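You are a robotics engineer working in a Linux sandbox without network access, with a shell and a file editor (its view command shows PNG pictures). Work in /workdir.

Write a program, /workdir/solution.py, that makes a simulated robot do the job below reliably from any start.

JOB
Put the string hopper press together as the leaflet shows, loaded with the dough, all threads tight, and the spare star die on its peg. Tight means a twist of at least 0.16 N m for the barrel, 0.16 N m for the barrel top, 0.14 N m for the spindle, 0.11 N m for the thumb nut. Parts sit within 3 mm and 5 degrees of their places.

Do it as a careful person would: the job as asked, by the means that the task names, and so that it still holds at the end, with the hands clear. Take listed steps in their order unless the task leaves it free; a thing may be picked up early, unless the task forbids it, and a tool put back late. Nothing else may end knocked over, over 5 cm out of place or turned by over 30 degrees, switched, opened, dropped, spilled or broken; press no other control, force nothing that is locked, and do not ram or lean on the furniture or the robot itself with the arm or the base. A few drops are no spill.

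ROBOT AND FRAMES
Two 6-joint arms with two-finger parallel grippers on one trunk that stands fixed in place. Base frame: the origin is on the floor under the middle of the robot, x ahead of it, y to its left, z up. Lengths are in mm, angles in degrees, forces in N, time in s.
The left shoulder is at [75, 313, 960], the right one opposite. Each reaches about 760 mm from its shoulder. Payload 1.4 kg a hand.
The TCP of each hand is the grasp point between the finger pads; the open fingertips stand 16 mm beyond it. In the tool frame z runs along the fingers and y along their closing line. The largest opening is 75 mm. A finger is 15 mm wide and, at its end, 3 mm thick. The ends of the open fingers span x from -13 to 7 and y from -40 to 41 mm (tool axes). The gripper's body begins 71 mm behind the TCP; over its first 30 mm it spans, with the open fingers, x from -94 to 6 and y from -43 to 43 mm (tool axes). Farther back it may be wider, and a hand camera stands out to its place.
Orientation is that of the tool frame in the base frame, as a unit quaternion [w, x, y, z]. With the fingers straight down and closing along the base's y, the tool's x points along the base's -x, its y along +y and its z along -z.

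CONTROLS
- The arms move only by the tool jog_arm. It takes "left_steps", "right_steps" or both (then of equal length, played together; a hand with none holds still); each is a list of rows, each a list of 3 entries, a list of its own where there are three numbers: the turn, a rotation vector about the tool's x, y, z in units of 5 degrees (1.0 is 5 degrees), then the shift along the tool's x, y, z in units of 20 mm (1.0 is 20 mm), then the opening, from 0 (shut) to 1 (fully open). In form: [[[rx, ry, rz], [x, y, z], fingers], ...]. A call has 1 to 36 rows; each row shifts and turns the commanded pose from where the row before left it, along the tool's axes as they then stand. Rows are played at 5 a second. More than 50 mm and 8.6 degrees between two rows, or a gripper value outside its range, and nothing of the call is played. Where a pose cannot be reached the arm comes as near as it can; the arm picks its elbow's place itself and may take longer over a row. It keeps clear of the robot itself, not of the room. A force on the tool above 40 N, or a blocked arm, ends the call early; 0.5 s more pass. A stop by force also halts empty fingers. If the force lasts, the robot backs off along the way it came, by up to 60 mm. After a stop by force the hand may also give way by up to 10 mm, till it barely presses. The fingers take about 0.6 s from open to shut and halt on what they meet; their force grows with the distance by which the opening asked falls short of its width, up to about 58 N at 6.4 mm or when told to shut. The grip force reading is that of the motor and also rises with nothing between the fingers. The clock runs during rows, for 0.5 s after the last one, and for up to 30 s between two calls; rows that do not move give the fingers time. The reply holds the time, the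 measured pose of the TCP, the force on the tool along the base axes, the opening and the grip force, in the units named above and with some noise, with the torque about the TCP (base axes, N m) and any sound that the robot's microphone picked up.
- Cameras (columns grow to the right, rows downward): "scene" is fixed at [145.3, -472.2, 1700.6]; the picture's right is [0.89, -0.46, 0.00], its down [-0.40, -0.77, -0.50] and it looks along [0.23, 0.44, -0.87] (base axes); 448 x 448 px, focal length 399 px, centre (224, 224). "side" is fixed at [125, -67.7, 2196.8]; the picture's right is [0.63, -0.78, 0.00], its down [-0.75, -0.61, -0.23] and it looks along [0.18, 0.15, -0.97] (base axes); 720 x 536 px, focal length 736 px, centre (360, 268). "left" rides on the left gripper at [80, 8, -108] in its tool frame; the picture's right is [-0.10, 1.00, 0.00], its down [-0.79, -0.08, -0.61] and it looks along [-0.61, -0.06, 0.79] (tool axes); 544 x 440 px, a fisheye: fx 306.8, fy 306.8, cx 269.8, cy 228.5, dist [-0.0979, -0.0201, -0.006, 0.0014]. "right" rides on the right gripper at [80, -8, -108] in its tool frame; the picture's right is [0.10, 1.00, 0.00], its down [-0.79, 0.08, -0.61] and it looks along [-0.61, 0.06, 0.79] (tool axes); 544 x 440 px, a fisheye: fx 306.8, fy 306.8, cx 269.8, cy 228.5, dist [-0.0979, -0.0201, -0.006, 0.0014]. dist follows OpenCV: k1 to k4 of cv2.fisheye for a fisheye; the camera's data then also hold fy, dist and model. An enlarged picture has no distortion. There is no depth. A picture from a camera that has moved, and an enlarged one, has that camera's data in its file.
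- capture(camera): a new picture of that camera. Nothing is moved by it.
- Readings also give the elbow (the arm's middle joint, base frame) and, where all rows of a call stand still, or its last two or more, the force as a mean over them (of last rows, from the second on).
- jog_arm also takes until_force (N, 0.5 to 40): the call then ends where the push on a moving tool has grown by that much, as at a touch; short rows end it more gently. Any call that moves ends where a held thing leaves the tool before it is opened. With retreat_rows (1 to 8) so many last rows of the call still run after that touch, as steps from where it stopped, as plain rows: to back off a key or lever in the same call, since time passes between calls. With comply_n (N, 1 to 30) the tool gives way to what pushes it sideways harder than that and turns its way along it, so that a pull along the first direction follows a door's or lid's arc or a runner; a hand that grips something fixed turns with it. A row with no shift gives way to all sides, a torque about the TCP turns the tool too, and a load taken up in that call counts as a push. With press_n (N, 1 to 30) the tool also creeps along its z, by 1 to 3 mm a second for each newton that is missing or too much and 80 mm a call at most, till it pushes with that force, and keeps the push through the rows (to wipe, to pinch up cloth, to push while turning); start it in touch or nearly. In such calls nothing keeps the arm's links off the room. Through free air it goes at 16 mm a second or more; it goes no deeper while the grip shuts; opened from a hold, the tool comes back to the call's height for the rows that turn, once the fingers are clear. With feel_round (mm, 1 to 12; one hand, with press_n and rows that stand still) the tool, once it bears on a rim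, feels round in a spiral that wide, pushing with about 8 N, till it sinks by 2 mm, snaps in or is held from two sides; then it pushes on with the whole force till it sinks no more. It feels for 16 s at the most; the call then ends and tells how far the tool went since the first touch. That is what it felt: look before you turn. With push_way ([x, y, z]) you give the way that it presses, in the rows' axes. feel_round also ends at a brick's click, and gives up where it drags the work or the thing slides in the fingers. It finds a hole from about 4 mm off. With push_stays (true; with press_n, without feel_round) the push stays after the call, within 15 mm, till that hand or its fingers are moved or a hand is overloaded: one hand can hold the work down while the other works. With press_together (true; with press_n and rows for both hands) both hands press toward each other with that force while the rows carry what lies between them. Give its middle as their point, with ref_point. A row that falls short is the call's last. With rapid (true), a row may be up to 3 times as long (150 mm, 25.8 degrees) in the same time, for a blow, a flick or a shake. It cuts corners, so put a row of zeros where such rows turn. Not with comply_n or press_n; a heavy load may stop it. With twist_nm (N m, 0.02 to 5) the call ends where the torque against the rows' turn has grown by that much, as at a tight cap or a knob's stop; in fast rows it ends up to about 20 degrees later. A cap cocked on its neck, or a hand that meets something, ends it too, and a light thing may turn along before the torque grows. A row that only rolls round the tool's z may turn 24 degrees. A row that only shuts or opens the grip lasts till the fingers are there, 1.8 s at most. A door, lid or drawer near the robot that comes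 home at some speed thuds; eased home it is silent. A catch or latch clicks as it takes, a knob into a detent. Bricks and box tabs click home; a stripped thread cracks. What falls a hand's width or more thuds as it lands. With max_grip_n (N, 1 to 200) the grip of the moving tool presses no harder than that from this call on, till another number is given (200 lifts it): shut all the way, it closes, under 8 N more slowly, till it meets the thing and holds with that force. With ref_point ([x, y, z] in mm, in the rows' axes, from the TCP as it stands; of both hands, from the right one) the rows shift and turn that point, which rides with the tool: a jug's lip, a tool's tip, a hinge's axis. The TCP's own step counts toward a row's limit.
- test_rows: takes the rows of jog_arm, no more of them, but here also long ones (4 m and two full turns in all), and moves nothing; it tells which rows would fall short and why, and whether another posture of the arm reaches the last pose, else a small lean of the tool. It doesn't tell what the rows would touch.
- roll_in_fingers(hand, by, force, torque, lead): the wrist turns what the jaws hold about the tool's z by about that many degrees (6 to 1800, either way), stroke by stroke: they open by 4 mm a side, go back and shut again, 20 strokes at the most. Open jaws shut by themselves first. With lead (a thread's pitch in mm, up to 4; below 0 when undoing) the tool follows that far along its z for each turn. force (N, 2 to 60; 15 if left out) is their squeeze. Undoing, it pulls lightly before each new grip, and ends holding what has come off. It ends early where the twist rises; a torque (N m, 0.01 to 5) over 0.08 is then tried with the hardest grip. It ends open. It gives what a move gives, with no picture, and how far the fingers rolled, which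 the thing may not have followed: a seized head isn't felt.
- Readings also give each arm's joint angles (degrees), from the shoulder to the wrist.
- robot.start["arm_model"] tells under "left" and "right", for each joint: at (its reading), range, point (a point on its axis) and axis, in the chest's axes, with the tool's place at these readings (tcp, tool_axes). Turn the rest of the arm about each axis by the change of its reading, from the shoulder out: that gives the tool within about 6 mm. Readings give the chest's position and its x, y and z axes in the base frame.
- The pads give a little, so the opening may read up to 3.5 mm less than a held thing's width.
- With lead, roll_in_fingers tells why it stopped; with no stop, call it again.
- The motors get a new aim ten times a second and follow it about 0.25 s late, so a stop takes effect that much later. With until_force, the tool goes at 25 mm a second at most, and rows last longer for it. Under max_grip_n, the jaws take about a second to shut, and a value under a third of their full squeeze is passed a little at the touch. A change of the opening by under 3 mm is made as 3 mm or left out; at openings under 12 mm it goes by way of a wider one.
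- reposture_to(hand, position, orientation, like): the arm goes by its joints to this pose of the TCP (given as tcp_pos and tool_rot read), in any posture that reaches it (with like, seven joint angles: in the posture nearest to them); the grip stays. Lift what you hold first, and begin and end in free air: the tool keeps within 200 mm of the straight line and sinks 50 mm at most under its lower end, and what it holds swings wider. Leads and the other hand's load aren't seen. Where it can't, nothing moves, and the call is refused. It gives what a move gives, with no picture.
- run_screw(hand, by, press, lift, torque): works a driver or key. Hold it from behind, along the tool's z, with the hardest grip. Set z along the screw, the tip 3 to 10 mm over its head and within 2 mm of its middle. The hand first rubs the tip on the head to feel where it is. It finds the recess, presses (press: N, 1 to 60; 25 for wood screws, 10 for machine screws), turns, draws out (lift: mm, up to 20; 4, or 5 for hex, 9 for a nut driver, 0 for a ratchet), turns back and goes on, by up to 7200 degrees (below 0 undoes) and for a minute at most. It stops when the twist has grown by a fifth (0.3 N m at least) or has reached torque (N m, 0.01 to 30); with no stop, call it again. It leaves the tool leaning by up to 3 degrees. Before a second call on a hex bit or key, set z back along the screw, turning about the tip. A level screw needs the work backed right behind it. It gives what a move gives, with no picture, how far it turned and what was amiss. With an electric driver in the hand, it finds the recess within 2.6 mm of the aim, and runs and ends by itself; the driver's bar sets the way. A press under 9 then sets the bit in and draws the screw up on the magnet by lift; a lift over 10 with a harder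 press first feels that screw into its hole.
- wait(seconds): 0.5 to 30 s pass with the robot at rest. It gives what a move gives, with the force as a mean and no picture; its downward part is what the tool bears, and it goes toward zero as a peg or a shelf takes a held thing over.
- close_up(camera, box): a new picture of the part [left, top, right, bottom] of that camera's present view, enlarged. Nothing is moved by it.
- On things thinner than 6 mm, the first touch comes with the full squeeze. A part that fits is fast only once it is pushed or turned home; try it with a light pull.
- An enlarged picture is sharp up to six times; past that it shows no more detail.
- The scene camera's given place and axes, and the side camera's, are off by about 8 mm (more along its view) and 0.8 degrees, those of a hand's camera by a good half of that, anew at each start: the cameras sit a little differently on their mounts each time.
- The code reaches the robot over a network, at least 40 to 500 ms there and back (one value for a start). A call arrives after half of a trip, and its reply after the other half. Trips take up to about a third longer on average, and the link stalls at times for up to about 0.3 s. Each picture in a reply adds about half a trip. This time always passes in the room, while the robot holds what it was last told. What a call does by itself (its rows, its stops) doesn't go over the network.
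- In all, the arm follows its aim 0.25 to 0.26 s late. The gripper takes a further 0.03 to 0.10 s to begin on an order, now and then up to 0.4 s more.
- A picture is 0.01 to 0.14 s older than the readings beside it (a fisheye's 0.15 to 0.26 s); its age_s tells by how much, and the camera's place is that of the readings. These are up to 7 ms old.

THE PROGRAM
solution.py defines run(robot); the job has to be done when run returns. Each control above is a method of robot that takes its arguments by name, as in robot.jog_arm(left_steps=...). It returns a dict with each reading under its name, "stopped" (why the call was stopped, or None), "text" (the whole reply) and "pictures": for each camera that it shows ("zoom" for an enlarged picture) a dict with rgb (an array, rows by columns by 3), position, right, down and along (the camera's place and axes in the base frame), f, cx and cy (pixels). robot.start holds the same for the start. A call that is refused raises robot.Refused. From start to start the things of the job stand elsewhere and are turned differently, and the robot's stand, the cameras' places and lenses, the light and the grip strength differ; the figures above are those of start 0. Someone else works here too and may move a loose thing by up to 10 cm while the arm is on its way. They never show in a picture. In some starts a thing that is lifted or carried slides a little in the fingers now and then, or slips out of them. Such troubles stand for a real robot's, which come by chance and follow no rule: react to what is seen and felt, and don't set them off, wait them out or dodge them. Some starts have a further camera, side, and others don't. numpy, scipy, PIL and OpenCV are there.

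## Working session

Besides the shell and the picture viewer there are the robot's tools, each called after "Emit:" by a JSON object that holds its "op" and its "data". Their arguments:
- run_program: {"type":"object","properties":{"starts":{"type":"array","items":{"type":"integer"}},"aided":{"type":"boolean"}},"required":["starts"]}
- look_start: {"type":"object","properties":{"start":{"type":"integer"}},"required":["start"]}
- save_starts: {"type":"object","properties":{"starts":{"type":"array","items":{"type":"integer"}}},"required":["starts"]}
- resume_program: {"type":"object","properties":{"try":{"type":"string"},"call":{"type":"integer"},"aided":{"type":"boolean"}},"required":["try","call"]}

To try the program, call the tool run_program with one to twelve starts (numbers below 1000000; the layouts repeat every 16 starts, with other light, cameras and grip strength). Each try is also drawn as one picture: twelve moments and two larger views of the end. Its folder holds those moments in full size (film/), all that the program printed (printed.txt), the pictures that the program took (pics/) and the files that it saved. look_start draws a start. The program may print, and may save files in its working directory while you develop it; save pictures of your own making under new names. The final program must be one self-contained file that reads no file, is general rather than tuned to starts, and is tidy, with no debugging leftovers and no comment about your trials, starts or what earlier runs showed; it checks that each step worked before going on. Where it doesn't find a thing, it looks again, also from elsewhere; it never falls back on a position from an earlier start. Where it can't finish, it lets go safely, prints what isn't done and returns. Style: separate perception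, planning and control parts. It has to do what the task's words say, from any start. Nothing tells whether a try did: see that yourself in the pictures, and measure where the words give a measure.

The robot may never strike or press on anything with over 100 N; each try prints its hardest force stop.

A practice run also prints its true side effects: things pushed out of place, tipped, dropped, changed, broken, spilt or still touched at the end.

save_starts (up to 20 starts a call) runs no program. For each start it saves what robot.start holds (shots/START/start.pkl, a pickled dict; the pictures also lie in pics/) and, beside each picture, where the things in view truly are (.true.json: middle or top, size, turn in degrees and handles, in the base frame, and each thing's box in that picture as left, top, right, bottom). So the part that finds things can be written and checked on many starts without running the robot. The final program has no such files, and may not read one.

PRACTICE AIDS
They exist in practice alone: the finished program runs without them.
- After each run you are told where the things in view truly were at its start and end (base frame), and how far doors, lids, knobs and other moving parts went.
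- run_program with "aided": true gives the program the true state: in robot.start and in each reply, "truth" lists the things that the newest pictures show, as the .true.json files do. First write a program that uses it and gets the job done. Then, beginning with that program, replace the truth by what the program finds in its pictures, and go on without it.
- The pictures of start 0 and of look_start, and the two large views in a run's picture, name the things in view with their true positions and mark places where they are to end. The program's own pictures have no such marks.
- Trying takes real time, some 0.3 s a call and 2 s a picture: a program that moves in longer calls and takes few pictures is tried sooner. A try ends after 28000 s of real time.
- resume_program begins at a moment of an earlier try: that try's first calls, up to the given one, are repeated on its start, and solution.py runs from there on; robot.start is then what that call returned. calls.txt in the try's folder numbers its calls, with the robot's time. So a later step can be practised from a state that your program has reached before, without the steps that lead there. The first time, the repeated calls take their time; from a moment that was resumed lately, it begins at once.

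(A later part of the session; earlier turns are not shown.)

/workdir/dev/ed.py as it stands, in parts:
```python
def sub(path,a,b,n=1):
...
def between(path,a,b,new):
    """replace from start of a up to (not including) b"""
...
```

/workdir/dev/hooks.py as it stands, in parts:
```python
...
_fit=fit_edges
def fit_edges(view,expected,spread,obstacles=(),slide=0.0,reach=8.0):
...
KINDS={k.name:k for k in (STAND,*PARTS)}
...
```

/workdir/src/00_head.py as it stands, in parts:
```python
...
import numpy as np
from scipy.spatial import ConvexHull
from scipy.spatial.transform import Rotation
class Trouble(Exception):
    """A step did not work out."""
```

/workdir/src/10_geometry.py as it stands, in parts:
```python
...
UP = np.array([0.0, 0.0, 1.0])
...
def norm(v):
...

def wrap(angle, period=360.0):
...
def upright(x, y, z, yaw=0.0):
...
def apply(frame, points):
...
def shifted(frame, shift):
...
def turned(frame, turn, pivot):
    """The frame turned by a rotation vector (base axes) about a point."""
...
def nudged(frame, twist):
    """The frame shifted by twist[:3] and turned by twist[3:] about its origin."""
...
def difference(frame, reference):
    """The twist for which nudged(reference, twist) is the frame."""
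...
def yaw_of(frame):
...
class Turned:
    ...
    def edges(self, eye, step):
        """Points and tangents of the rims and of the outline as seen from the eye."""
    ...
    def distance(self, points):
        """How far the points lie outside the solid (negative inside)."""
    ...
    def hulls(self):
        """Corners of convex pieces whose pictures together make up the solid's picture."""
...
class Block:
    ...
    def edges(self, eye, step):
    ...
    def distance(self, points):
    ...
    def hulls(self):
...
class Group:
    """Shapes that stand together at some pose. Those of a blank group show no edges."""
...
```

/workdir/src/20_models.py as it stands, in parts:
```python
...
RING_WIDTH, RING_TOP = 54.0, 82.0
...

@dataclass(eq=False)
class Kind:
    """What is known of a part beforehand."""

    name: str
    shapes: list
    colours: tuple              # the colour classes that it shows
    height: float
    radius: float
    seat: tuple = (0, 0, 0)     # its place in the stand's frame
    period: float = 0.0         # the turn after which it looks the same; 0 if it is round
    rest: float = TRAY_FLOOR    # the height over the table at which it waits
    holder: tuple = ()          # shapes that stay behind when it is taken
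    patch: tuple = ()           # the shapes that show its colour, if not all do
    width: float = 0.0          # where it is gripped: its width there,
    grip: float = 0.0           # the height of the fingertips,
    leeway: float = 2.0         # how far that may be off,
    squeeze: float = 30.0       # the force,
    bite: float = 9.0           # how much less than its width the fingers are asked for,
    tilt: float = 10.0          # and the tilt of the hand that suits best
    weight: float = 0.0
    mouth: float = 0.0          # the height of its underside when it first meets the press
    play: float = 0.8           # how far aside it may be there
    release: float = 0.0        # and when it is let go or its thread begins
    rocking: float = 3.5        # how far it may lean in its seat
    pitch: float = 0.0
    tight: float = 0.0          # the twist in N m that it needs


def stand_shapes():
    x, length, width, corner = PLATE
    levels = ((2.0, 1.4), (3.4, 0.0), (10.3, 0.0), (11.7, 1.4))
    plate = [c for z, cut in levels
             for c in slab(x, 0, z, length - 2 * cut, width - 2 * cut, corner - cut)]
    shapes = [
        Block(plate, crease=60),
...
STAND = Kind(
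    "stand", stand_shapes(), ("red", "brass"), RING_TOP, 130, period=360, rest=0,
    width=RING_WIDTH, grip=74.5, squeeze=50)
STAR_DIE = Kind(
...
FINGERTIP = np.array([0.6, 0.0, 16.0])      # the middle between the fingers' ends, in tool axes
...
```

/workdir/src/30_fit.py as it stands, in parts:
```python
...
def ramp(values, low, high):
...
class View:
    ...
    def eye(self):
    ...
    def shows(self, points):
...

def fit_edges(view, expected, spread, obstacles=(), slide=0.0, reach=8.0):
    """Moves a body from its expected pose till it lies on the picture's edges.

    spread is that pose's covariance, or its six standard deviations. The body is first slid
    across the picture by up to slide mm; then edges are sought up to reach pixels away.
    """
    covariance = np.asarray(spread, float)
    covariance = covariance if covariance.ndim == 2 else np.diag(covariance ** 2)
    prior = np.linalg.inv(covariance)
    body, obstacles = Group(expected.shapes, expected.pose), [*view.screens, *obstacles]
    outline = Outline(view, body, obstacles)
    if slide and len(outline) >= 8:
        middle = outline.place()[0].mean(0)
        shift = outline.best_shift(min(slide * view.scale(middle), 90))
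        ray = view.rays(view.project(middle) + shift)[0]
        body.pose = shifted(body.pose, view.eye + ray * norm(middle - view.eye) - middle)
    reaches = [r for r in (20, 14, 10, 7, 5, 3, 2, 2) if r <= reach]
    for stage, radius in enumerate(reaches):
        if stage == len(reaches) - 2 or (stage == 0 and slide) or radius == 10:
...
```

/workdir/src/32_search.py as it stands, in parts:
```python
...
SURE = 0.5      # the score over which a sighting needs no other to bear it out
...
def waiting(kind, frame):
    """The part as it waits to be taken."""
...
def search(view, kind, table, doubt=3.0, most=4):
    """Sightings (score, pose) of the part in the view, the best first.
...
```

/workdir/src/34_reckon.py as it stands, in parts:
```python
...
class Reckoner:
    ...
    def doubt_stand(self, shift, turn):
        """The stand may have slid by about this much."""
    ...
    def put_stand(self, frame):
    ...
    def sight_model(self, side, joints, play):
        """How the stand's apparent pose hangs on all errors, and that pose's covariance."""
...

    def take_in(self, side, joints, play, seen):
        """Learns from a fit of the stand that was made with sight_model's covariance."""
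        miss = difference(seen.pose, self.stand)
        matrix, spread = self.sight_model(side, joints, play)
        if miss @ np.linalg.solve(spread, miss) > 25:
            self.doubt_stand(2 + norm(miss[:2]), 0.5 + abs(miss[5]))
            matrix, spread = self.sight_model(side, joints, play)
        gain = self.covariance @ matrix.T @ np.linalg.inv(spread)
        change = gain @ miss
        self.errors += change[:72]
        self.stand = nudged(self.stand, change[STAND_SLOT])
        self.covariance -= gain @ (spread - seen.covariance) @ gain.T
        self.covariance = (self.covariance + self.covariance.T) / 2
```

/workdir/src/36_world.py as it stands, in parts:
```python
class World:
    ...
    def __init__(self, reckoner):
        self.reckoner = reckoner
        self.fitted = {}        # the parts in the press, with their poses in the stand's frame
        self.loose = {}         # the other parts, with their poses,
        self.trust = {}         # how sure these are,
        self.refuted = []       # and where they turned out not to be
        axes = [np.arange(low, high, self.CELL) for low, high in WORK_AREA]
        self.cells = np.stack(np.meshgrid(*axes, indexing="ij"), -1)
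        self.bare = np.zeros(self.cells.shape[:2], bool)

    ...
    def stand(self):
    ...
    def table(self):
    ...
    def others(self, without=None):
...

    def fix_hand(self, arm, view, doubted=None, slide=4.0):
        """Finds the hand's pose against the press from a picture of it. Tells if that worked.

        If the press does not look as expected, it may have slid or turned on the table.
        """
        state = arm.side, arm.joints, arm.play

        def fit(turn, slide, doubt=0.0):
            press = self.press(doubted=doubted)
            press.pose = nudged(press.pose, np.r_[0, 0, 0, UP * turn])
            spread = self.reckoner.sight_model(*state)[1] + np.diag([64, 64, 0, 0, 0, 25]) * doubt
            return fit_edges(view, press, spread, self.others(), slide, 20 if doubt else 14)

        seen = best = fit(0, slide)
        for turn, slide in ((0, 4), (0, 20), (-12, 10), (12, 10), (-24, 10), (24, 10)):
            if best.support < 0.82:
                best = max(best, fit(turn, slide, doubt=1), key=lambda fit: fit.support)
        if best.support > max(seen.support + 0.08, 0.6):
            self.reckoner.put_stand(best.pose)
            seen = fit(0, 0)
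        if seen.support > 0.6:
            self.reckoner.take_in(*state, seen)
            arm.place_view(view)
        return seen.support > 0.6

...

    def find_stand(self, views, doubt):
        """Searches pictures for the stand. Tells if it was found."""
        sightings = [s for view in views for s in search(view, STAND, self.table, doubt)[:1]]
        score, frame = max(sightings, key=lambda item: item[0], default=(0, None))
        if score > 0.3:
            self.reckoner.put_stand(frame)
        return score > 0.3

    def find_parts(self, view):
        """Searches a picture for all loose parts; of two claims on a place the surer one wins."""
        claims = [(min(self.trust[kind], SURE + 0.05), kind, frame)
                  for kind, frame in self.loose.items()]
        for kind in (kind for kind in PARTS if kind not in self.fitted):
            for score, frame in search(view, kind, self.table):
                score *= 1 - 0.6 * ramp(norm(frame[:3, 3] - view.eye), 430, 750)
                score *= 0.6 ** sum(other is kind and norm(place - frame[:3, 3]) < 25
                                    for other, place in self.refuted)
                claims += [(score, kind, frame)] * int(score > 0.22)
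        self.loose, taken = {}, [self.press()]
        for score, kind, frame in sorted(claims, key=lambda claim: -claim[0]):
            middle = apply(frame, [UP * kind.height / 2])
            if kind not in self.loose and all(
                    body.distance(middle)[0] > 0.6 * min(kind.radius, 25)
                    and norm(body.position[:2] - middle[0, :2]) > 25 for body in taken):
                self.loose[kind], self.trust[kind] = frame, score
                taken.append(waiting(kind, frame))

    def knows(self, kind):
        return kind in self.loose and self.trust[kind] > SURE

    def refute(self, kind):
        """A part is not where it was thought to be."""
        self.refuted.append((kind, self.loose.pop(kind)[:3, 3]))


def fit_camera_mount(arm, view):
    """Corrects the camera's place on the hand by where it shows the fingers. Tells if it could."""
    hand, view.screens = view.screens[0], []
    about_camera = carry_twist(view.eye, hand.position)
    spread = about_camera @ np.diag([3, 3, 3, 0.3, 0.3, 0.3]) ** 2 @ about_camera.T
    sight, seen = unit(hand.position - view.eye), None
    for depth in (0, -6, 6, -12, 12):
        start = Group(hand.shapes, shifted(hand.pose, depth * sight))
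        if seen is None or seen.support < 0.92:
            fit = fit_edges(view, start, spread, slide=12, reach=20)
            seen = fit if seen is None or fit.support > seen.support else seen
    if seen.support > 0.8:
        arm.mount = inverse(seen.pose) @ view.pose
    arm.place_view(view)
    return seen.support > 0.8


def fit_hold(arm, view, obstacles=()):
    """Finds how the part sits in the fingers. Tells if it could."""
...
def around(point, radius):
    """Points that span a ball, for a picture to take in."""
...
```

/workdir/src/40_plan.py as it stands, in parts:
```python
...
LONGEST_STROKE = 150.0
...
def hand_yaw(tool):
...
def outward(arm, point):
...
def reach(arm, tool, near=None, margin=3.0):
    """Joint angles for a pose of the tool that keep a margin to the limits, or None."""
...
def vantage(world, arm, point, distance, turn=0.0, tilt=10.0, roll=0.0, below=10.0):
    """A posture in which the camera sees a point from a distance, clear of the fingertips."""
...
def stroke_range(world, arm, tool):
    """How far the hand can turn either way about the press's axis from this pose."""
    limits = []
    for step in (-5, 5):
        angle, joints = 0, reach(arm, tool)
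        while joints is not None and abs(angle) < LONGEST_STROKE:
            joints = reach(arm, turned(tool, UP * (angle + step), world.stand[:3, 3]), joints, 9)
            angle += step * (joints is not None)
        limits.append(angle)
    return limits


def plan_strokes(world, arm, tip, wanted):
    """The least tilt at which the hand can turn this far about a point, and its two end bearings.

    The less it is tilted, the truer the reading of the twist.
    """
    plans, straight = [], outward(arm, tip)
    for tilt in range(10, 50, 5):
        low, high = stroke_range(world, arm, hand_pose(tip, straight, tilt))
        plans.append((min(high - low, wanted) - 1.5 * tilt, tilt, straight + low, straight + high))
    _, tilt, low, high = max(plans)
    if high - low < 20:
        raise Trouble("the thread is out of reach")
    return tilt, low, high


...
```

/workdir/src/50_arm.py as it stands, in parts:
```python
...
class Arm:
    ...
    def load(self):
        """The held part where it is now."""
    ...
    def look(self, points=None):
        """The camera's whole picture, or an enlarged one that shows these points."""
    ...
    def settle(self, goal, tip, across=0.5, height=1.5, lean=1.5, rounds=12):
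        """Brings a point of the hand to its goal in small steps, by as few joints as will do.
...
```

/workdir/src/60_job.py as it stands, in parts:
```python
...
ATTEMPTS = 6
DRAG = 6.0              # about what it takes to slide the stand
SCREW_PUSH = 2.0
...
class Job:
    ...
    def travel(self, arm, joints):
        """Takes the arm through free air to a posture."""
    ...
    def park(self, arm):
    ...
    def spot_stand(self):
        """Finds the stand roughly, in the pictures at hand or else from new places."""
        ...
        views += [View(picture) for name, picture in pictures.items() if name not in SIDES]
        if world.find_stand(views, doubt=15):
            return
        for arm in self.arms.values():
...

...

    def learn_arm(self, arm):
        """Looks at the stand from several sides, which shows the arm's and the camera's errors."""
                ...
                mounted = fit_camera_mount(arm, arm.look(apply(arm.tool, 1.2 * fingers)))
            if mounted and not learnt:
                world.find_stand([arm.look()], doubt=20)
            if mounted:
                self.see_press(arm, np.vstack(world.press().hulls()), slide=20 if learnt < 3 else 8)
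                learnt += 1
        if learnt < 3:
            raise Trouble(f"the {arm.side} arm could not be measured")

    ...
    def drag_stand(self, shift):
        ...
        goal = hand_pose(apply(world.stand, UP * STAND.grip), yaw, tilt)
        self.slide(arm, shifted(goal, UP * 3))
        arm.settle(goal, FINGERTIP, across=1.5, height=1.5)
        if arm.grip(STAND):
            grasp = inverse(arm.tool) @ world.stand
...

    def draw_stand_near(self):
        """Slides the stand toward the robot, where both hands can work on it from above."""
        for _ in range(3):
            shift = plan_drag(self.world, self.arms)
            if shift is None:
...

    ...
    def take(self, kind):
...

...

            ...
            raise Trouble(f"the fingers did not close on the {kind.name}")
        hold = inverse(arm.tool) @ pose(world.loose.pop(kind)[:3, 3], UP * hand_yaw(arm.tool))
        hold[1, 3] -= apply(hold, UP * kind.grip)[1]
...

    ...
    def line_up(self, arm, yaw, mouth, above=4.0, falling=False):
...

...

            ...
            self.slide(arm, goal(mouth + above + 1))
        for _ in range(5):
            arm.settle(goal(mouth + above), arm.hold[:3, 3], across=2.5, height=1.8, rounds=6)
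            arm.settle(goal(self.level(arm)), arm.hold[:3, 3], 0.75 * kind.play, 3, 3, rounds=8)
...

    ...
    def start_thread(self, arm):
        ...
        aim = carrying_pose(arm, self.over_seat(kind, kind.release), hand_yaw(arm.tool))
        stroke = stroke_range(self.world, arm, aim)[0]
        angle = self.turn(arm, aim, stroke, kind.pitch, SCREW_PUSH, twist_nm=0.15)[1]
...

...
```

```bash
cd /workdir; cat src/50_arm.py; cat dev/hooks.py dev/full.py dev/build.sh dev/ed.py
```

```text
# ======================================================================
# Control: one arm with its hand and camera
# ======================================================================

ROW_SHIFT, ROW_TURN, MOST_ROWS = 48.0, 8.4, 36
# The joints trail their orders: by their friction (degrees), and by their load (N m a degree).
FRICTION = np.array([0.3, 0.75, 0.6, 0.45, 0.4, 0.38])
STIFFNESS = np.array([1.4, 1.4, 1.4, 0.175, 0.175, 0.175])
SHOULDER, WRIST, ROLL = 1, [3, 4], 5


def tool_reading(reply, side):
    w, x, y, z = reply[f"{side}_tool_rot"]
    return pose(reply[f"{side}_tcp_pos"], Rotation.from_quat((x, y, z, w)).as_matrix())


class Arm:
    """Drives an arm by joint angles as they read, and knows where that puts its hand."""

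    def __init__(self, robot, side, reckoner):
        self.robot, self.side, self.reckoner = robot, side, reckoner
        self.chain = reckoner.chains[side]
        self.lens = robot.start["pictures"][side]
        self.mount = inverse(tool_reading(robot.start, side)) @ camera_pose(self.lens)
        self.joints = self.read_joints(robot.start)
        self.order = self.joints.copy()
        self.gap = self.asked_gap = min(robot.start[f"{side}_finger_gap"], FULL_GAP)
        self.play, self.twist, self.grip_force = np.zeros(6), 0.0, 0.0
        self.held = None                        # the part in the hand
        self.first_hold = self.hold = None      # its pose in tool axes, as taken and as last seen

    # Where the hand is

    def read_joints(self, reply):
        rough = np.array(reply[f"{self.side}_joint angles"], float)[self.chain.used]
        fine = solve_joints(self.chain.forward, tool_reading(reply, self.side), rough)
        return rough if fine is None else fine

    def forward(self, joints):
        return self.reckoner.forward(self.side, joints, self.play)

    @property
    def tool(self):
        return self.forward(self.joints)[0]

    @property
    def foot(self):
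        return self.chain.points[0]

    def load(self):
        """The held part where it is now."""
        return Group(held_shapes(self.held, round(self.gap, 1)), self.tool @ self.hold)

    def lead(self, joints, force=(0, 0, 0)):
        """How far the orders must lead the joints to bear the held part and to exert a force."""
        levers = np.degrees(self.chain.forward(joints)[1][:3]) / 1000
        return (force + UP * (self.held.weight if self.held else 0.0)) @ levers / STIFFNESS

    @property
    def ease(self):
        """The orders under which the joints stay where they are, with no strain."""
        return self.joints + self.lead(self.joints)

    # Its camera

    def place_view(self, view):
        view.pose = self.tool @ self.mount
        view.screens = [Group(hand_shapes(self.gap), self.tool)]
        if self.held:
            view.screens.append(self.load())
        return view

    def look(self, points=None):
        """The camera's whole picture, or an enlarged one that shows these points."""
        if points is not None:
            lens = View(self.lens, self.tool @ self.mount)
            pixels = np.clip(lens.project(points), 0, (lens.width, lens.height))
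            half = max(np.ptp(pixels, axis=0).max() / 2, 45)
            middle = (pixels.min(0) + pixels.max(0)) / 2
            if half < 150 and norm(middle - lens.centre) + half < 270:
                corners = np.clip([middle - half, middle + half], 0, (lens.width, lens.height))
                reply = self.robot.close_up(camera=self.side, box=[int(c) for c in corners.ravel()])
                return self.place_view(View(reply["pictures"]["zoom"]))
        return self.place_view(View(self.robot.capture(camera=self.side)["pictures"][self.side]))

    # Its motions

    def rows_for(self, orders):
        rows, last, now = [], self.order, self.chain.forward(self.order)[0]
        for order in orders:
            step = difference(self.chain.forward(order)[0], now)
            count = 1 + int(max(norm(step[:3]) / ROW_SHIFT, norm(step[3:]) / ROW_TURN))
            for between in np.linspace(last, order, count + 1)[1:]:
                then = self.chain.forward(between)[0]
                step, now = inverse(now) @ then, then
                rows.append((between, [(rotation_vector(step) / 5).tolist(),
                                       (step[:3, 3] / 20).tolist(), self.asked_gap / FULL_GAP]))
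            last = order
        return rows

    def send(self, orders, rest=2, **options):
        """Plays joint orders, a row each, and then rests. Returns why it was stopped, if so."""
        orders = np.clip([*orders, *[orders[-1]] * rest], self.chain.low + 3, self.chain.high - 3)
        rows = self.rows_for(orders)
        while rows:
            batch, rows = rows[:MOST_ROWS], rows[MOST_ROWS:]
            reply = self.robot.jog_arm(**{f"{self.side}_steps": [row for _, row in batch]}, **options)
            self.order = batch[-1][0]
            self.note(reply)
            if reply["stopped"] or "out of reach" in reply["text"]:
                self.renew_order()
                return reply["stopped"] or "out of reach"
        return None

    def renew_order(self):
        """After a stop the robot's aim is known only roughly; this sets it to where the arm is."""
        self.order, order = self.joints.copy(), self.ease
        tool = self.chain.forward(order)[0]
        x, y, z, w = Rotation.from_matrix(tool[:3, :3]).as_quat()
        like = np.zeros(7)
        like[self.chain.used] = order
        with suppress(self.robot.Refused):
            reply = self.robot.reposture_to(hand=self.side, position=tool[:3, 3].tolist(),
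                                            orientation=[w, x, y, z], like=like.tolist())
            self.order = order
            self.note(reply)

    def note(self, reply):
        before, self.joints = self.joints, self.read_joints(reply)
        self.gap = reply[f"{self.side}_finger_gap"]
        self.grip_force = reply[f"{self.side}_grip_force"]
        self.twist = reply[f"{self.side}_moment"][2]
        moved = self.joints - before
        pull = np.tanh((self.order - self.ease) / 0.15)
        self.play += (pull - self.play) * ramp(np.abs(moved), 0.1, 0.4)
        self.reckoner.note_motion(self.side, np.abs(moved).max())

    def follow(self, path, speed=35.0, turning=7.0, **options):
        """Goes through these joint angles, leading the joints by what friction holds back.

        speed and turning are the most for one row.
        """
        path = np.array([self.joints, *path])
        tools = [self.chain.forward(joints)[0] for joints in path]
        steps = np.array([difference(b, a) for a, b in zip(tools, tools[1:])])
        lengths = np.maximum(np.linalg.norm(steps[:, :3], axis=1) / speed,
                             np.linalg.norm(steps[:, 3:], axis=1) / turning) + 1e-6
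        ends = np.r_[0, np.cumsum(lengths)]
        count = int(ends[-1]) + 3
        pace = np.minimum(np.minimum(np.arange(count) + 1, count - np.arange(count)), 3)
        marks = np.cumsum(pace) / pace.sum() * ends[-1]
        legs = np.diff(path, axis=0)[np.clip(np.searchsorted(ends, marks) - 1, 0, len(steps) - 1)]
        ways = np.tanh(legs / 0.4)
        stations = np.array([np.interp(marks, ends, column) for column in path.T]).T
        leads = np.array([self.lead(joints) for joints in stations])
        return self.send(stations + leads + FRICTION * ways, **options)

    def pull(self, path, force):
        """Goes through these joint angles against a steady drag, of which force is a first guess."""
        strain = self.lead(self.joints, force) + FRICTION * np.tanh((path[0] - self.joints) / 0.4)
        for joints in path:
            stopped = self.send(np.linspace(self.order, joints + strain, 3)[1:], rest=1)
            if stopped:
                return stopped
            strain = strain + 0.6 * (joints - self.joints)
        return None

    def relax(self):
        """Takes the strain off the joints, so that they stay where they are."""
        self.send([self.ease], rest=0)

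    def miss(self, goal, tip):
        """The twist that brings a point of the hand (tool axes) to where the tool's goal puts it."""
        tool = self.tool
        return carry_twist(tool[:3, 3], apply(tool, tip)) @ difference(goal, tool)

    def rates(self, tip):
        """The twist of a point of the hand (tool axes) for a degree of each joint."""
        tool, rates = self.forward(self.joints)[:2]
        return carry_twist(tool[:3, 3], apply(tool, tip)) @ rates

    def settle(self, goal, tip, across=0.5, height=1.5, lean=1.5, rounds=12):
        """Brings a point of the hand to its goal in small steps, by as few joints as will do.

        A joint that sticks is led further each time. Tells if the goal was reached.
        """
        extra, last = np.zeros(6), np.ones(6)
        for _ in range(rounds):
            miss, rates, change = self.miss(goal, tip), self.rates(tip), np.zeros(6)
            if norm(miss[:2]) > 5 + across or abs(miss[2]) > 4 + height or norm(miss[3:]) > lean:
                change = np.linalg.solve(rates, miss)
            elif abs(miss[2]) > height:
                change[[SHOULDER, *WRIST]] = np.linalg.solve(rates[:3, [SHOULDER, *WRIST]], miss[:3])
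            elif norm(miss[:2]) > across:
                change[WRIST] = np.linalg.solve(rates[:2, WRIST], miss[:2])
            else:
                return True
            way = np.sign(change) * (np.abs(change) > 0.15 * min(across, 1))
            extra, before = extra * (way == last), self.joints
            order = self.ease + change * np.abs(way) + way * (0.7 * FRICTION + extra)
            self.send([np.where((way == 0) & (last == 0), self.order, order)], rest=1)
            extra = (extra + 0.15) * (np.abs(self.joints - before) < 0.5 * np.abs(change))
            last = way
        return False

    def sinking(self, tip):
        """How a point of the hand moves for a millimetre's descent by the shoulder alone, and
        the degrees which that takes."""
        way = self.rates(tip)[:3, SHOULDER]
        return way / -way[2], 1 / -way[2]

    def sink(self, depth):
        """Lowers the hand by the shoulder alone: the other joints stick, so it stays in line."""
        turn = depth * self.sinking(FINGERTIP)[1]
        first, last = self.ease, self.ease
        last[SHOULDER] += turn + np.sign(turn) * FRICTION[SHOULDER]
        return self.send(np.linspace(first, last, 2 + int(norm(last - first) / 0.25)))

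    def swing(self, tools, push=0.0, **options):
        """Goes through poses that lie a row apart, bearing down with a force."""
        path = [self.joints]
        for tool in tools:
            path.append(reach(self, tool, path[-1], margin=0.5))
            if path[-1] is None:
                raise Trouble("a pose is out of reach")
        ways = np.tanh(np.diff(path[1:], axis=0) / 0.4)
        return self.send([joints + self.lead(joints, -UP * push) + FRICTION * way
                          for joints, way in zip(path[2:], ways)], **options)

    def set_gap(self, gap, squeeze=None):
        self.asked_gap = float(np.clip(gap, 0, FULL_GAP))
        self.send([self.order], **({"max_grip_n": squeeze} if squeeze else {}))

    def grip(self, kind):
        """Closes the fingers on a part. Tells if they feel it."""
        self.set_gap(kind.width - kind.bite, kind.squeeze)
        return self.feels(kind)

    def feels(self, kind):
        return self.grip_force > 0.8 and self.gap < kind.width + 2.5


# ---------------- dev hooks (never part of the final program)
import pickle,time,os,traceback
np.set_printoptions(precision=2,suppress=True,linewidth=170)
LOG=open('dev.log','w',buffering=1);CALLS=[0];PIC=[0];T0=time.time();LAST={};SAVE_RAW=False
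def log(*a): print('[%d]'%CALLS[0],*a,file=LOG)
def say(*a): log(*a);print(*a)
class Counting:
    def __init__(s,robot): s._r=robot;s.start=robot.start;s.Refused=robot.Refused
    def __getattr__(s,n):
        f=getattr(s._r,n)
        def g(**k):
            r=f(**k);CALLS[0]+=1;LAST[n]=r
            for t in r.get('truth',[]) if isinstance(r.get('truth'),list) else []: LAST['T'+t['name']]=t
            extra=[l for l in r['text'].split('\n') if not l.startswith(('clock','left_','right_','chest','left joints','right joints','truth'))]
            if n not in('capture','close_up') and (r.get('stopped') or extra): log('TEXT',n,r.get('stopped'),extra)
            return r
        return g
def overlay(view,bodies):
    im=view.rgb[...,::-1].copy()
    for b in bodies:
        o=Outline(view,b,[x for x in [*view.screens,*bodies] if x is not b])
        if len(o)<1: continue
        _,px,n=o.place();way,w=o.offsets(3)
        for p,a,b in zip(px,way,w):
            cv2.circle(im,tuple(np.round(p*16).astype(int)),12,(255,255,0) if b>0 and abs(a)<1.5 else (255,0,255),-1,cv2.LINE_AA,4)
    return im[::-1,::-1].copy()
_fit=fit_edges
def fit_edges(view,expected,spread,obstacles=(),slide=0.0,reach=8.0):
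    r=_fit(view,expected,spread,obstacles,slide,reach)
    import sys
    who=sys._getframe(1).f_code.co_name
    if who=='fit': who='fix_hand'
    if who!='search':
        if not hasattr(view,'n'): view.n=CALLS[0];view.drawn=[]
        view.drawn=[d for d in view.drawn if d[0]!=who]+[(who,Group(expected.shapes,r.pose))]
        sc=view.screens;view.screens=sc[:1];im=overlay(view,[d[1] for d in view.drawn]);view.screens=sc
        cv2.imwrite('v%04d.jpg'%view.n,im,[1,92])
        log('fit',who,'sup %.2f'%r.support,'d',difference(r.pose,expected.pose),'sd',np.diag(r.covariance)**.5)
    return r
_note=Arm.note
def note(s,reply):
    j0=s.joints;_note(s,reply);import sys
    f=sys._getframe(2);who=f.f_code.co_name+'<'+f.f_back.f_code.co_name
    log(s.side[0],who,'t%.0f'%reply['clock'],'tip',apply(s.tool,FINGERTIP).round(1),'lag',s.order-s.ease,'mv',s.joints-j0,'gap',s.gap,reply[s.side+'_grip_force'],'f',np.array(reply.get(s.side+'_mean force',reply[s.side+'_contact_force'])).round(1),'m',reply[s.side+'_moment'])
Arm.note=note
KINDS={k.name:k for k in (STAND,*PARTS)}
ARMKEYS=('first_hold','mount','joints','order','gap','asked_gap','play','hold','lens')
def dump(job,name):
    w=job.world;r=w.reckoner
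    d=dict(calls=CALLS[0],trust={k.name:v for k,v in w.trust.items()},middle=job.middle,parked=[a.side for a in job.parked],rk=(r.errors,r.covariance,r.stand),fitted={k.name:v for k,v in w.fitted.items()},loose={k.name:v for k,v in w.loose.items()},bare=w.bare,
      arms={h:({k:getattr(a,k) for k in ARMKEYS},a.held and a.held.name) for h,a in job.arms.items()},start={k:v for k,v in job.robot.start.items() if k!='truth'})
    pickle.dump(d,open(name+'.pkl','wb'));log('CHECKPOINT',name,CALLS[0],'real %.0fs'%(time.time()-T0))
def restore(robot,path):
    d=pickle.load(open(path,'rb'));robot=Counting(robot);robot.start=d['start'];job=Job(robot);w=job.world;r=w.reckoner;CALLS[0]=d['calls']
    r.errors,r.covariance,r.stand=d['rk'];w.fitted={KINDS[k]:v for k,v in d['fitted'].items()};w.loose={KINDS[k]:v for k,v in d['loose'].items()};w.bare=d['bare']
    w.trust={k:d.get('trust',{}).get(k.name,.6) for k in PARTS}
    job.middle=d.get('middle',0);job.parked={job.arms[s] for s in d.get('parked',())}
    for h,(a,held) in d['arms'].items():
        for k,v in a.items():
            if k in ARMKEYS: setattr(job.arms[h],k,v)
        job.arms[h].held=held and KINDS[held]
    return job
TRUE={'stand':'press stand','dough':'dough roll'}
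def true(kind):
    t=LAST.get('T'+TRUE.get(kind.name,kind.name));return t and (t['centre'],t['foot_top_z'],t['yaw'],t['tilt'])
def guarded(f):
    def run(robot):
        try: f(robot)
        except Exception: say(*[f"{f.name}:{f.lineno}" for f in traceback.extract_tb(__import__("sys").exc_info()[2])],traceback.format_exc().splitlines()[-1][:200])
    return run
def rel(kind):
    t=true(kind);s=true(STAND)
    if not t or not s: return 'no truth'
    ring=np.array(s[0][:2])+25*heading(s[2])[:2];seat=ring+kind.seat[0]*heading(s[2])[:2]
    return 'off %s z %d yaw %d tilt %d stand %s %d'%((np.array(t[0][:2])-seat).round(),t[1][0]-720,wrap(t[2]-s[2]),t[3],ring.round(),s[2])
_look=Arm.look;_place=Arm.place_view;JOB=[];RECS=open('looks.pkl','wb')
def record(s,v):
    if not JOB: return
    w=JOB[0].world
    pickle.dump(dict(n=CALLS[0],side=s.side,f=v.f,centre=v.centre,position=list(v.read),pose=v.pose,tool=s.tool,gap=s.gap,held=s.held and s.held.name,hold=s.hold,stand=w.stand,
      fitted={k.name:x for k,x in w.fitted.items()},loose={k.name:x for k,x in w.loose.items()},truth={k[1:]:t for k,t in LAST.items() if k[0]=='T'}),RECS);RECS.flush()
_vinit=View.__init__
def vinit(s,picture,frame=None): _vinit(s,picture,frame);s.read=picture['position']
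View.__init__=vinit
def place(s,v): _place(s,v);record(s,v);return v
Arm.place_view=place
_jinit=Job.__init__
def jinit(s,robot): _jinit(s,robot);JOB[:]=[s]
Job.__init__=jinit
def watch(name):
    f=getattr(Job,name)
    def g(s,*a,**k):
        kind=next((x for x in a if isinstance(x,Kind)),None) or next((x.held for x in a if isinstance(x,Arm)),None)
        try: r=f(s,*a,**k)
        except Trouble as t:
            log('TROUBLE',name,kind and kind.name,t,kind and true(kind));raise
        log('WATCH',name,kind and kind.name,'est z %.1f'%s.world.fitted[kind][2,3] if kind in s.world.fitted else '',kind and rel(kind),r if isinstance(r,(bool,float)) else '')
        if name in('fit','prepare','draw_stand_near','take','place'): dump(s,'cp%04d_%s_%s'%(CALLS[0],name,kind.name.split()[-1] if kind else ''))
        return r
    setattr(Job,name,g)
for _n in ('prepare','draw_stand_near','locate','take','bring','put_in','start_thread','place','confirm','see_thread','tighten','screw_home','fit','step_back'): watch(_n)
_fp=World.find_parts
def fp(s,v):
    _fp(s,v);log('CLAIMS',*['%s %.2f(%d)'%(k.name,s.trust[k],norm(f[:2,3]-true(k)[0][:2]) if true(k) else -1) for k,f in s.loose.items()])
World.find_parts=fp
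_run=run
@guarded
def run(robot):
    _run(Counting(robot));say('calls',CALLS[0],'real %.0fs'%(time.time()-T0))
#!/bin/bash
cd /workdir; cat src/*.py dev/hooks.py "$1" > solution.py; python3 -m py_compile solution.py
def sub(path,a,b,n=1):
    path='/workdir/'+path;s=open(path).read();assert s.count(a)>=1,(path,a);open(path,'w').write(s.replace(a,b) if n==0 else s.replace(a,b,n))
def between(path,a,b,new):
    """replace from start of a up to (not including) b"""
    path='/workdir/'+path;s=open(path).read();i=s.index(a);j=len(s) if b is None else s.index(b,i+1);open(path,'w').write(s[:i]+new+s[j:])
```

```bash
cd /workdir/dev; cat > /tmp/e.py <<'EOF'
import sys; sys.path.insert(0,'/workdir/dev')
from ed import *
# 1 drag
sub('src/20_models.py','width=RING_WIDTH, grip=74.5, squeeze=50','width=RING_WIDTH, grip=76.5, squeeze=50')
sub('src/60_job.py','DRAG = 6.0 ','DRAG = 11.0')
sub('src/60_job.py','''        self.slide(arm, shifted(goal, UP * 3))
        arm.settle(goal, FINGERTIP, across=1.5, height=1.5)
''','''        self.slide(arm, shifted(goal, UP * 6))
        arm.settle(goal, FINGERTIP, across=2, height=1.5)
''')
sub('src/60_job.py','''        for _ in range(3):
            shift = plan_drag''','''        for _ in range(5):
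            shift = plan_drag''')
# 3 gauge tie
sub('src/30_fit.py','''def fit_edges(view, expected, spread, obstacles=(), slide=0.0, reach=8.0):
    """Moves a body from its expected pose till it lies on the picture's edges.

    spread is that pose's covariance, or its six standard deviations. The body is first slid
    across the picture by up to slide mm; then edges are sought up to reach pixels away.
    """''','''def fit_edges(view, expected, spread, obstacles=(), slide=0.0, reach=8.0, start=None):
    """Moves a body from its expected pose, or from start, till it lies on the picture's edges.

    spread is the expected pose's covariance, or its six standard deviations. The body is first
    slid across the picture by up to slide mm; then edges are sought up to reach pixels away.
    """''')
sub('src/30_fit.py','''    body, obstacles = Group(expected.shapes, expected.pose), [*view.screens, *obstacles]
''','''    body = Group(expected.shapes, expected.pose if start is None else start)
    obstacles = [*view.screens, *obstacles]
''')
between('src/34_reckon.py','    def take_in(','        gain = ','''    def allow_for(self, side, joints, play, frame):
        """If the arm's errors cannot explain where the stand is seen, it must have moved."""
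        miss = difference(frame, self.stand)
        if miss @ np.linalg.solve(self.sight_model(side, joints, play)[1], miss) > 25:
            self.doubt_stand(2 + norm(miss[:2]), 0.5 + abs(miss[5]))

    def take_in(self, side, joints, play, seen):
        """Learns from a fit of the stand that was made with sight_model's covariance."""
        self.allow_for(side, joints, play, seen.pose)
        miss = difference(seen.pose, self.stand)
        matrix, spread = self.sight_model(side, joints, play)
''')
between('src/36_world.py','    def fix_hand(','        if seen.support > 0.6:\n            self.reckoner.take_in','''    def fix_hand(self, arm, view, doubted=None, slide=4.0, guess=None):
        """Finds the hand's pose against the press from a picture of it. Tells if that worked.

        If the press does not look as expected, it may have slid or turned on the table.
        """
        state, guess = (arm.side, arm.joints, arm.play), self.stand if guess is None else guess

        def fit(start, slide, doubt=0.0):
            press = self.press(doubted=doubted)
            spread = self.reckoner.sight_model(*state)[1]
            if doubt:
                press.pose, spread = start, spread + np.diag([64, 64, 0, 0, 0, 25])
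            return fit_edges(view, press, spread, self.others(), slide, 20 if doubt else 14, start)

        seen = best = fit(self.stand, slide)
        for turn, slide in ((0, 4), (0, 20), (-12, 10), (12, 10), (-24, 10), (24, 10)):
            if best.support < 0.82:
                other = fit(nudged(guess, np.r_[0, 0, 0, UP * turn]), slide, doubt=True)
                best = max(best, other, key=lambda fit: fit.support)
        if best.support > max(seen.support + 0.08, 0.6):
            self.reckoner.allow_for(*state, best.pose)
            seen = fit(best.pose, 0)
''')
sub('src/36_world.py','def fit(start, slide, doubt=0.0):','def fit(start, slide, doubt=False):')
between('src/36_world.py','    def find_stand(','def fit_camera_mount','''    def find_stand(self, views, doubt):
        """Searches pictures for the stand. Returns its rough pose, or None."""
        sightings = [s for view in views for s in search(view, STAND, self.table, doubt)[:1]]
        score, frame = max(sightings, key=lambda item: item[0], default=(0, None))
        return upright(*frame[:2, 3], self.table, yaw_of(frame)) if score > 0.3 else None

    def find_parts(self, view):
        """Searches a picture for all loose parts, and weighs that against what was seen before."""
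        for old in self.sightings:
            if norm(old.middle - view.eye) < 480 and view.shows(around(old.middle, 30)).all():
                old.score *= 0.7
        for kind in (kind for kind in PARTS if kind not in self.fitted):
            for score, frame in search(view, kind, self.table):
                new = Sighting(kind, frame, score * (1 - 0.6 * ramp(norm(frame[:3, 3] - view.eye), 430, 750)))
                new.score *= 0.6 ** sum(map(new.repeats, self.refuted))
                same = [new, *filter(new.repeats, self.sightings)]
                self.sightings = [other for other in self.sightings if other not in same]
                self.sightings.append(max(same, key=lambda other: other.score))
        self.sightings = [other for other in self.sightings if other.score > 0.2
                          and self.press().distance([other.middle])[0] > 0.6 * min(other.kind.radius, 25)]
        chosen = best_reading(self.sightings)
        self.loose = {sighting.kind: sighting.pose for sighting in chosen}
        self.trust = {sighting.kind: sighting.score for sighting in chosen}

    def knows(self, kind):
        return kind in self.loose and self.trust[kind] > SURE

    def refute(self, kind):
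        """A part is not where it was thought to be."""
        self.refuted.append(Sighting(kind, self.loose.pop(kind)))
        self.sightings = [other for other in self.sightings if not other.repeats(self.refuted[-1])]

    def remove(self, kind):
        """A part has been taken from the table. Returns where it was."""
        taken = Sighting(kind, self.loose.pop(kind))
        self.sightings = [other for other in self.sightings if not other.excludes(taken)]
        return taken.pose


''')
sub('src/36_world.py','''        self.refuted = []       # and where they turned out not to be
''','''        self.sightings = []     # all places where one seemed to be,
        self.refuted = []       # and those where it turned out not to be
''')
open('/workdir/src/32_search.py','a').write('''

@dataclass(eq=False)
class Sighting:
    """A place where a part seems to be."""

    kind: Kind
    pose: np.ndarray
    score: float = 1.0

    @property
    def middle(self):
        return apply(self.pose, UP * self.kind.height / 2)

    def repeats(self, other):
        return self.kind is other.kind and norm(self.middle - other.middle) < 20

    def excludes(self, other):
        """Whether the two cannot both be right."""
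        room = max(25, 0.75 * (min(self.kind.radius, 31) + min(other.kind.radius, 31)))
        return self.kind is other.kind or norm((self.middle - other.middle)[:2]) < room or any(
            waiting(a.kind, a.pose).distance([b.middle])[0] < 5 for a, b in ((self, other), (other, self)))


def best_reading(sightings):
    """The sightings that go together and are the surest as a whole."""
    if not sightings:
        return []
    one = np.eye(len(sightings))
    rivals = [one[i] + one[j] for i, a in enumerate(sightings) for j, b in enumerate(sightings[:i])
              if a.excludes(b)]
    chosen = milp([-sighting.score ** 3 for sighting in sightings], integrality=1,
                  constraints=LinearConstraint([*one, *rivals], ub=1)).x
    return [sighting for sighting, share in zip(sightings, chosen) if share > 0.5]
''')
sub('src/00_head.py','from scipy.spatial import ConvexHull','from scipy.optimize import LinearConstraint, milp\nfrom scipy.spatial import ConvexHull')
sub('src/60_job.py','world.loose.pop(kind)[:3, 3], UP * hand_yaw','world.remove(kind)[:3, 3], UP * hand_yaw')
between('src/60_job.py','        if world.find_stand(views, doubt=15):','    def learn_arm','''        frame = world.find_stand(views, doubt=15)
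        for arm in self.arms.values():
            if frame is None:
                self.travel(arm, vantage(world, arm, np.array([480, 0, world.table]), 400))
                frame = world.find_stand([arm.look()], doubt=15)
                self.park(arm)
        if frame is None:
            raise Trouble("the stand is not to be seen")
        world.reckoner.put_stand(frame)

    def see_press(self, arm, points, doubted=None, slide=4.0):
        """Looks at the press and corrects the hand's pose by it, searching for it if need be."""
        world = self.world
        view = arm.look(points if not arm.held else np.vstack([points, *arm.load().hulls()]))
        if arm.held and not fit_hold(arm, view, [world.press()]):
            raise Trouble(f"the {arm.held.name} is not to be seen in the hand")
        if world.fix_hand(arm, view, doubted, slide):
            return view
        view = arm.look() if view.dist is None else view
        if world.fix_hand(arm, view, doubted, slide, world.find_stand([view], doubt=20)):
            return view
        raise Trouble("the stand is not to be seen")

''')
sub('src/60_job.py','''            if mounted and not learnt:
                world.find_stand([arm.look()], doubt=20)
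            if mounted:
                self.see_press(arm, np.vstack(world.press().hulls()), slide=20 if learnt < 3 else 8)
                learnt += 1
''','''            if mounted and not learnt:
                view = arm.look()
                world.fix_hand(arm, view, slide=20, guess=world.find_stand([view], doubt=20))
            if mounted:
                self.see_press(arm, np.vstack(world.press().hulls()), slide=20 if learnt < 3 else 8)
                learnt += 1
''')
# 4 stroke range
between('src/40_plan.py','    limits = []\n    for step in (-5, 5):','def plan_strokes','''    axis, limits = world.stand[:3, 3], []
    straight = wrap(outward(arm, axis) - hand_yaw(tool))
    for step in (-5, 5):
        angle, joints = straight, reach(arm, turned(tool, UP * straight, axis))
        while joints is not None and abs(angle - straight) < LONGEST_STROKE:
            joints = reach(arm, turned(tool, UP * (angle + step), axis), joints, 9)
            angle += step * (joints is not None)
        limits.append(angle)
    return limits


''')
sub('src/60_job.py','stroke = stroke_range(self.world, arm, aim)[0]','stroke = max(stroke_range(self.world, arm, aim)[0], -LONGEST_STROKE)')
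sub('dev/hooks.py','def fit_edges(view,expected,spread,obstacles=(),slide=0.0,reach=8.0):\n    r=_fit(view,expected,spread,obstacles,slide,reach)','def fit_edges(view,expected,spread,obstacles=(),slide=0.0,reach=8.0,start=None):\n    r=_fit(view,expected,spread,obstacles,slide,reach,start)')
sub('dev/hooks.py',"d=dict(calls=CALLS[0],","d=dict(calls=CALLS[0],sightings=[(x.kind.name,x.pose,x.score) for x in w.sightings],")
sub('dev/hooks.py',"    job.middle=d.get","    w.sightings=[Sighting(KINDS[k],p,c) for k,p,c in d.get('sightings',())]\n    job.middle=d.get")
EOF
python3 /tmp/e.py; cat full.py; cat core.py looks.py t5.py; ./build.sh dev/full.py; python3 -c "import scipy;print(scipy.__version__)"
```

```text
@guarded
def run(robot):
    _run(Counting(robot));say('calls',CALLS[0],'real %.0fs'%(time.time()-T0))
import glob,os,sys,pickle,json,time
_d=os.path.dirname(os.path.abspath(__file__))
for _f in sorted(glob.glob(_d+'/../src/*.py')): exec(compile(open(_f).read(),_f,'exec'))
np.set_printoptions(precision=2,suppress=True,linewidth=170)
from mont import mont
def overlay(view,bodies,scale=1,flip=True):
    im=cv2.resize(view.rgb[...,::-1],None,fx=scale,fy=scale,interpolation=cv2.INTER_CUBIC)
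    for b in bodies:
        o=Outline(view,b,[x for x in [*view.screens,*bodies] if x is not b])
        if len(o)<1: continue
        _,px,n=o.place();way,w=o.offsets(3)
        for p,a,b in zip(px,way,w):
            cv2.circle(im,tuple(np.round(((p+0.5)*scale-0.5)*16).astype(int)),int(16*0.9),(255,255,0) if b>0 and abs(a)<1.5 else (255,0,255),-1,cv2.LINE_AA,4)
    return im[::-1,::-1].copy() if flip else im
def tool_of(r,h):
    q=r[h+'_tool_rot'];return pose(r[h+'_tcp_pos'],Rotation.from_quat([*q[1:],q[0]]).as_matrix())
TRUE={'stand':'press stand','dough':'dough roll'}
from core import *
from scipy.spatial import cKDTree
KINDS={k.name:k for k in (STAND,*PARTS)}
def looks(run,first=False):
    run=glob.glob('/workdir/runs/%s*'%run)[0];f=open(run+'/looks.pkl','rb');R={}
    while True:
        try: r=pickle.load(f)
        except EOFError: break
        if not(first and r['n'] in R): R[r['n']]=r
    J=[(p,json.load(open(p))) for p in sorted(glob.glob(run+'/pics/*.json')) if 'true' not in p]
    for r in R.values():
        for p,j in J:
            if np.allclose(j['position'],r['position'],atol=.01) and abs(j['f']-r['f'])<.01 and abs(j['cx']-.5-r['centre'][0])<.01: r['file']=p
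    return R
def view_of(r):
    j=json.load(open(r['file']));j['rgb']=cv2.imread(r['file'][:-4]+'png')[...,::-1].copy()
    v=View(j,r['pose'].copy());v.screens=[Group(hand_shapes(r['gap']),r['tool'])];return v
def press_of(r,skip=()):
    return Group([*STAND.shapes,*[Group(KINDS[k].shapes,x) for k,x in r['fitted'].items() if k not in skip]],r['stand'])
def shapefit(make,params,free,items,reaches=(6,4,3,2,2,2),sig=1.5):
    """items: [view, pose, spread(6), obstacles]; make(params,i)->shapes"""
    p0=dict(params);n=len(free);priors=[it[1].copy() for it in items]
    for reach in reaches:
        N=n+6*len(items);H=np.zeros((N,N));g=np.zeros(N);sup=[]
        for i,k in enumerate(free):H[i,i]+=sig**-2;g[i]+=(p0[k]-params[k])/sig**2
        for vi,(v,P,spread,obst) in enumerate(items):
            body=Group(make(params,vi),P);o=Outline(v,body,[*v.screens,*obst]);sup.append(o.support(1.2))
            pts,px,nr=o.place();way,w=o.offsets(reach)
            grad=np.stack([((v.project(pts+0.05*a)-px)*nr).sum(1) for a in np.eye(3)],1)/0.05
            J=np.zeros((len(pts),N));s=slice(n+6*vi,n+6*vi+6);J[:,s]=np.c_[grad,np.radians(np.cross(pts-body.position,grad))]
            step=max(5/v.scale(body.position),0.5)
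            for i,k in enumerate(free):
                Q=dict(params);Q[k]+=1e-4;B=Group(make(Q,vi),P).edges(v.eye,step)[0];d,j=cKDTree(B).query(pts)
                J[:,i]=((B[j]-pts)/1e-4*(d<1e-2)[:,None]*grad).sum(1)
            wt=w/(1+(3*way/reach)**2)**2/1.2**2
            H+=J.T@(J*wt[:,None]);g+=J.T@(way*wt)
            W=np.diag(1/np.square(np.array(spread,float)));H[s,s]+=W;g[s]+=W@difference(priors[vi],P)
        d=np.linalg.solve(H,g);C=np.linalg.inv(H)
        for i,k in enumerate(free):params[k]+=d[i]
        for vi,it in enumerate(items):it[1]=nudged(it[1],d[n+6*vi:n+6*vi+6])
    print(' '.join(f'{k}={params[k]:.2f}({C[i,i]**.5:.2f})' for i,k in enumerate(free)),'\n  support',np.array(sup))
    ims=[overlay(v,[Group(make(params,i),P),*obst]) for i,(v,P,_,obst) in enumerate(items)]
    cv2.imwrite('/tmp/m.jpg',np.hstack([cv2.resize(im,(544,544)) if im.shape[0]!=544 else im for im in ims[:3]]))
# score statistics of true and false claims in whole pictures
from looks import *
rows=[]
for run in sys.argv[1:]:
    R=looks(run)
    for n,r in R.items():
        if r['f']>320 or n==0 or 'file' not in r: continue
        v=view_of(r);t0=time.time();out=[]
        for k in PARTS:
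            if k.name in r['fitted']: continue
            t=r['truth'].get(TRUE.get(k.name,k.name))
            S=search(v,k,r['stand'][2,3]);good=[s for s in S if t and norm(s[1][:2,3]-t['centre'][:2])<22];bad=[s for s in S if not(t and norm(s[1][:2,3]-t['centre'][:2])<22)]
            f=lambda s:'%.2f@%d'%(s[0][0],norm(s[0][1][:3,3]-v.eye)/10) if s and s[0][0]>.2 else '-'
            out.append('%s %s/%s'%(k.name.replace('brass ','b').replace('star ','s').split()[-1][:4],f(good),f(bad)))
        print(run[-2:],n,r['side'][0],' '.join(out),'%.0fs'%(time.time()-t0))
1.16.1
```

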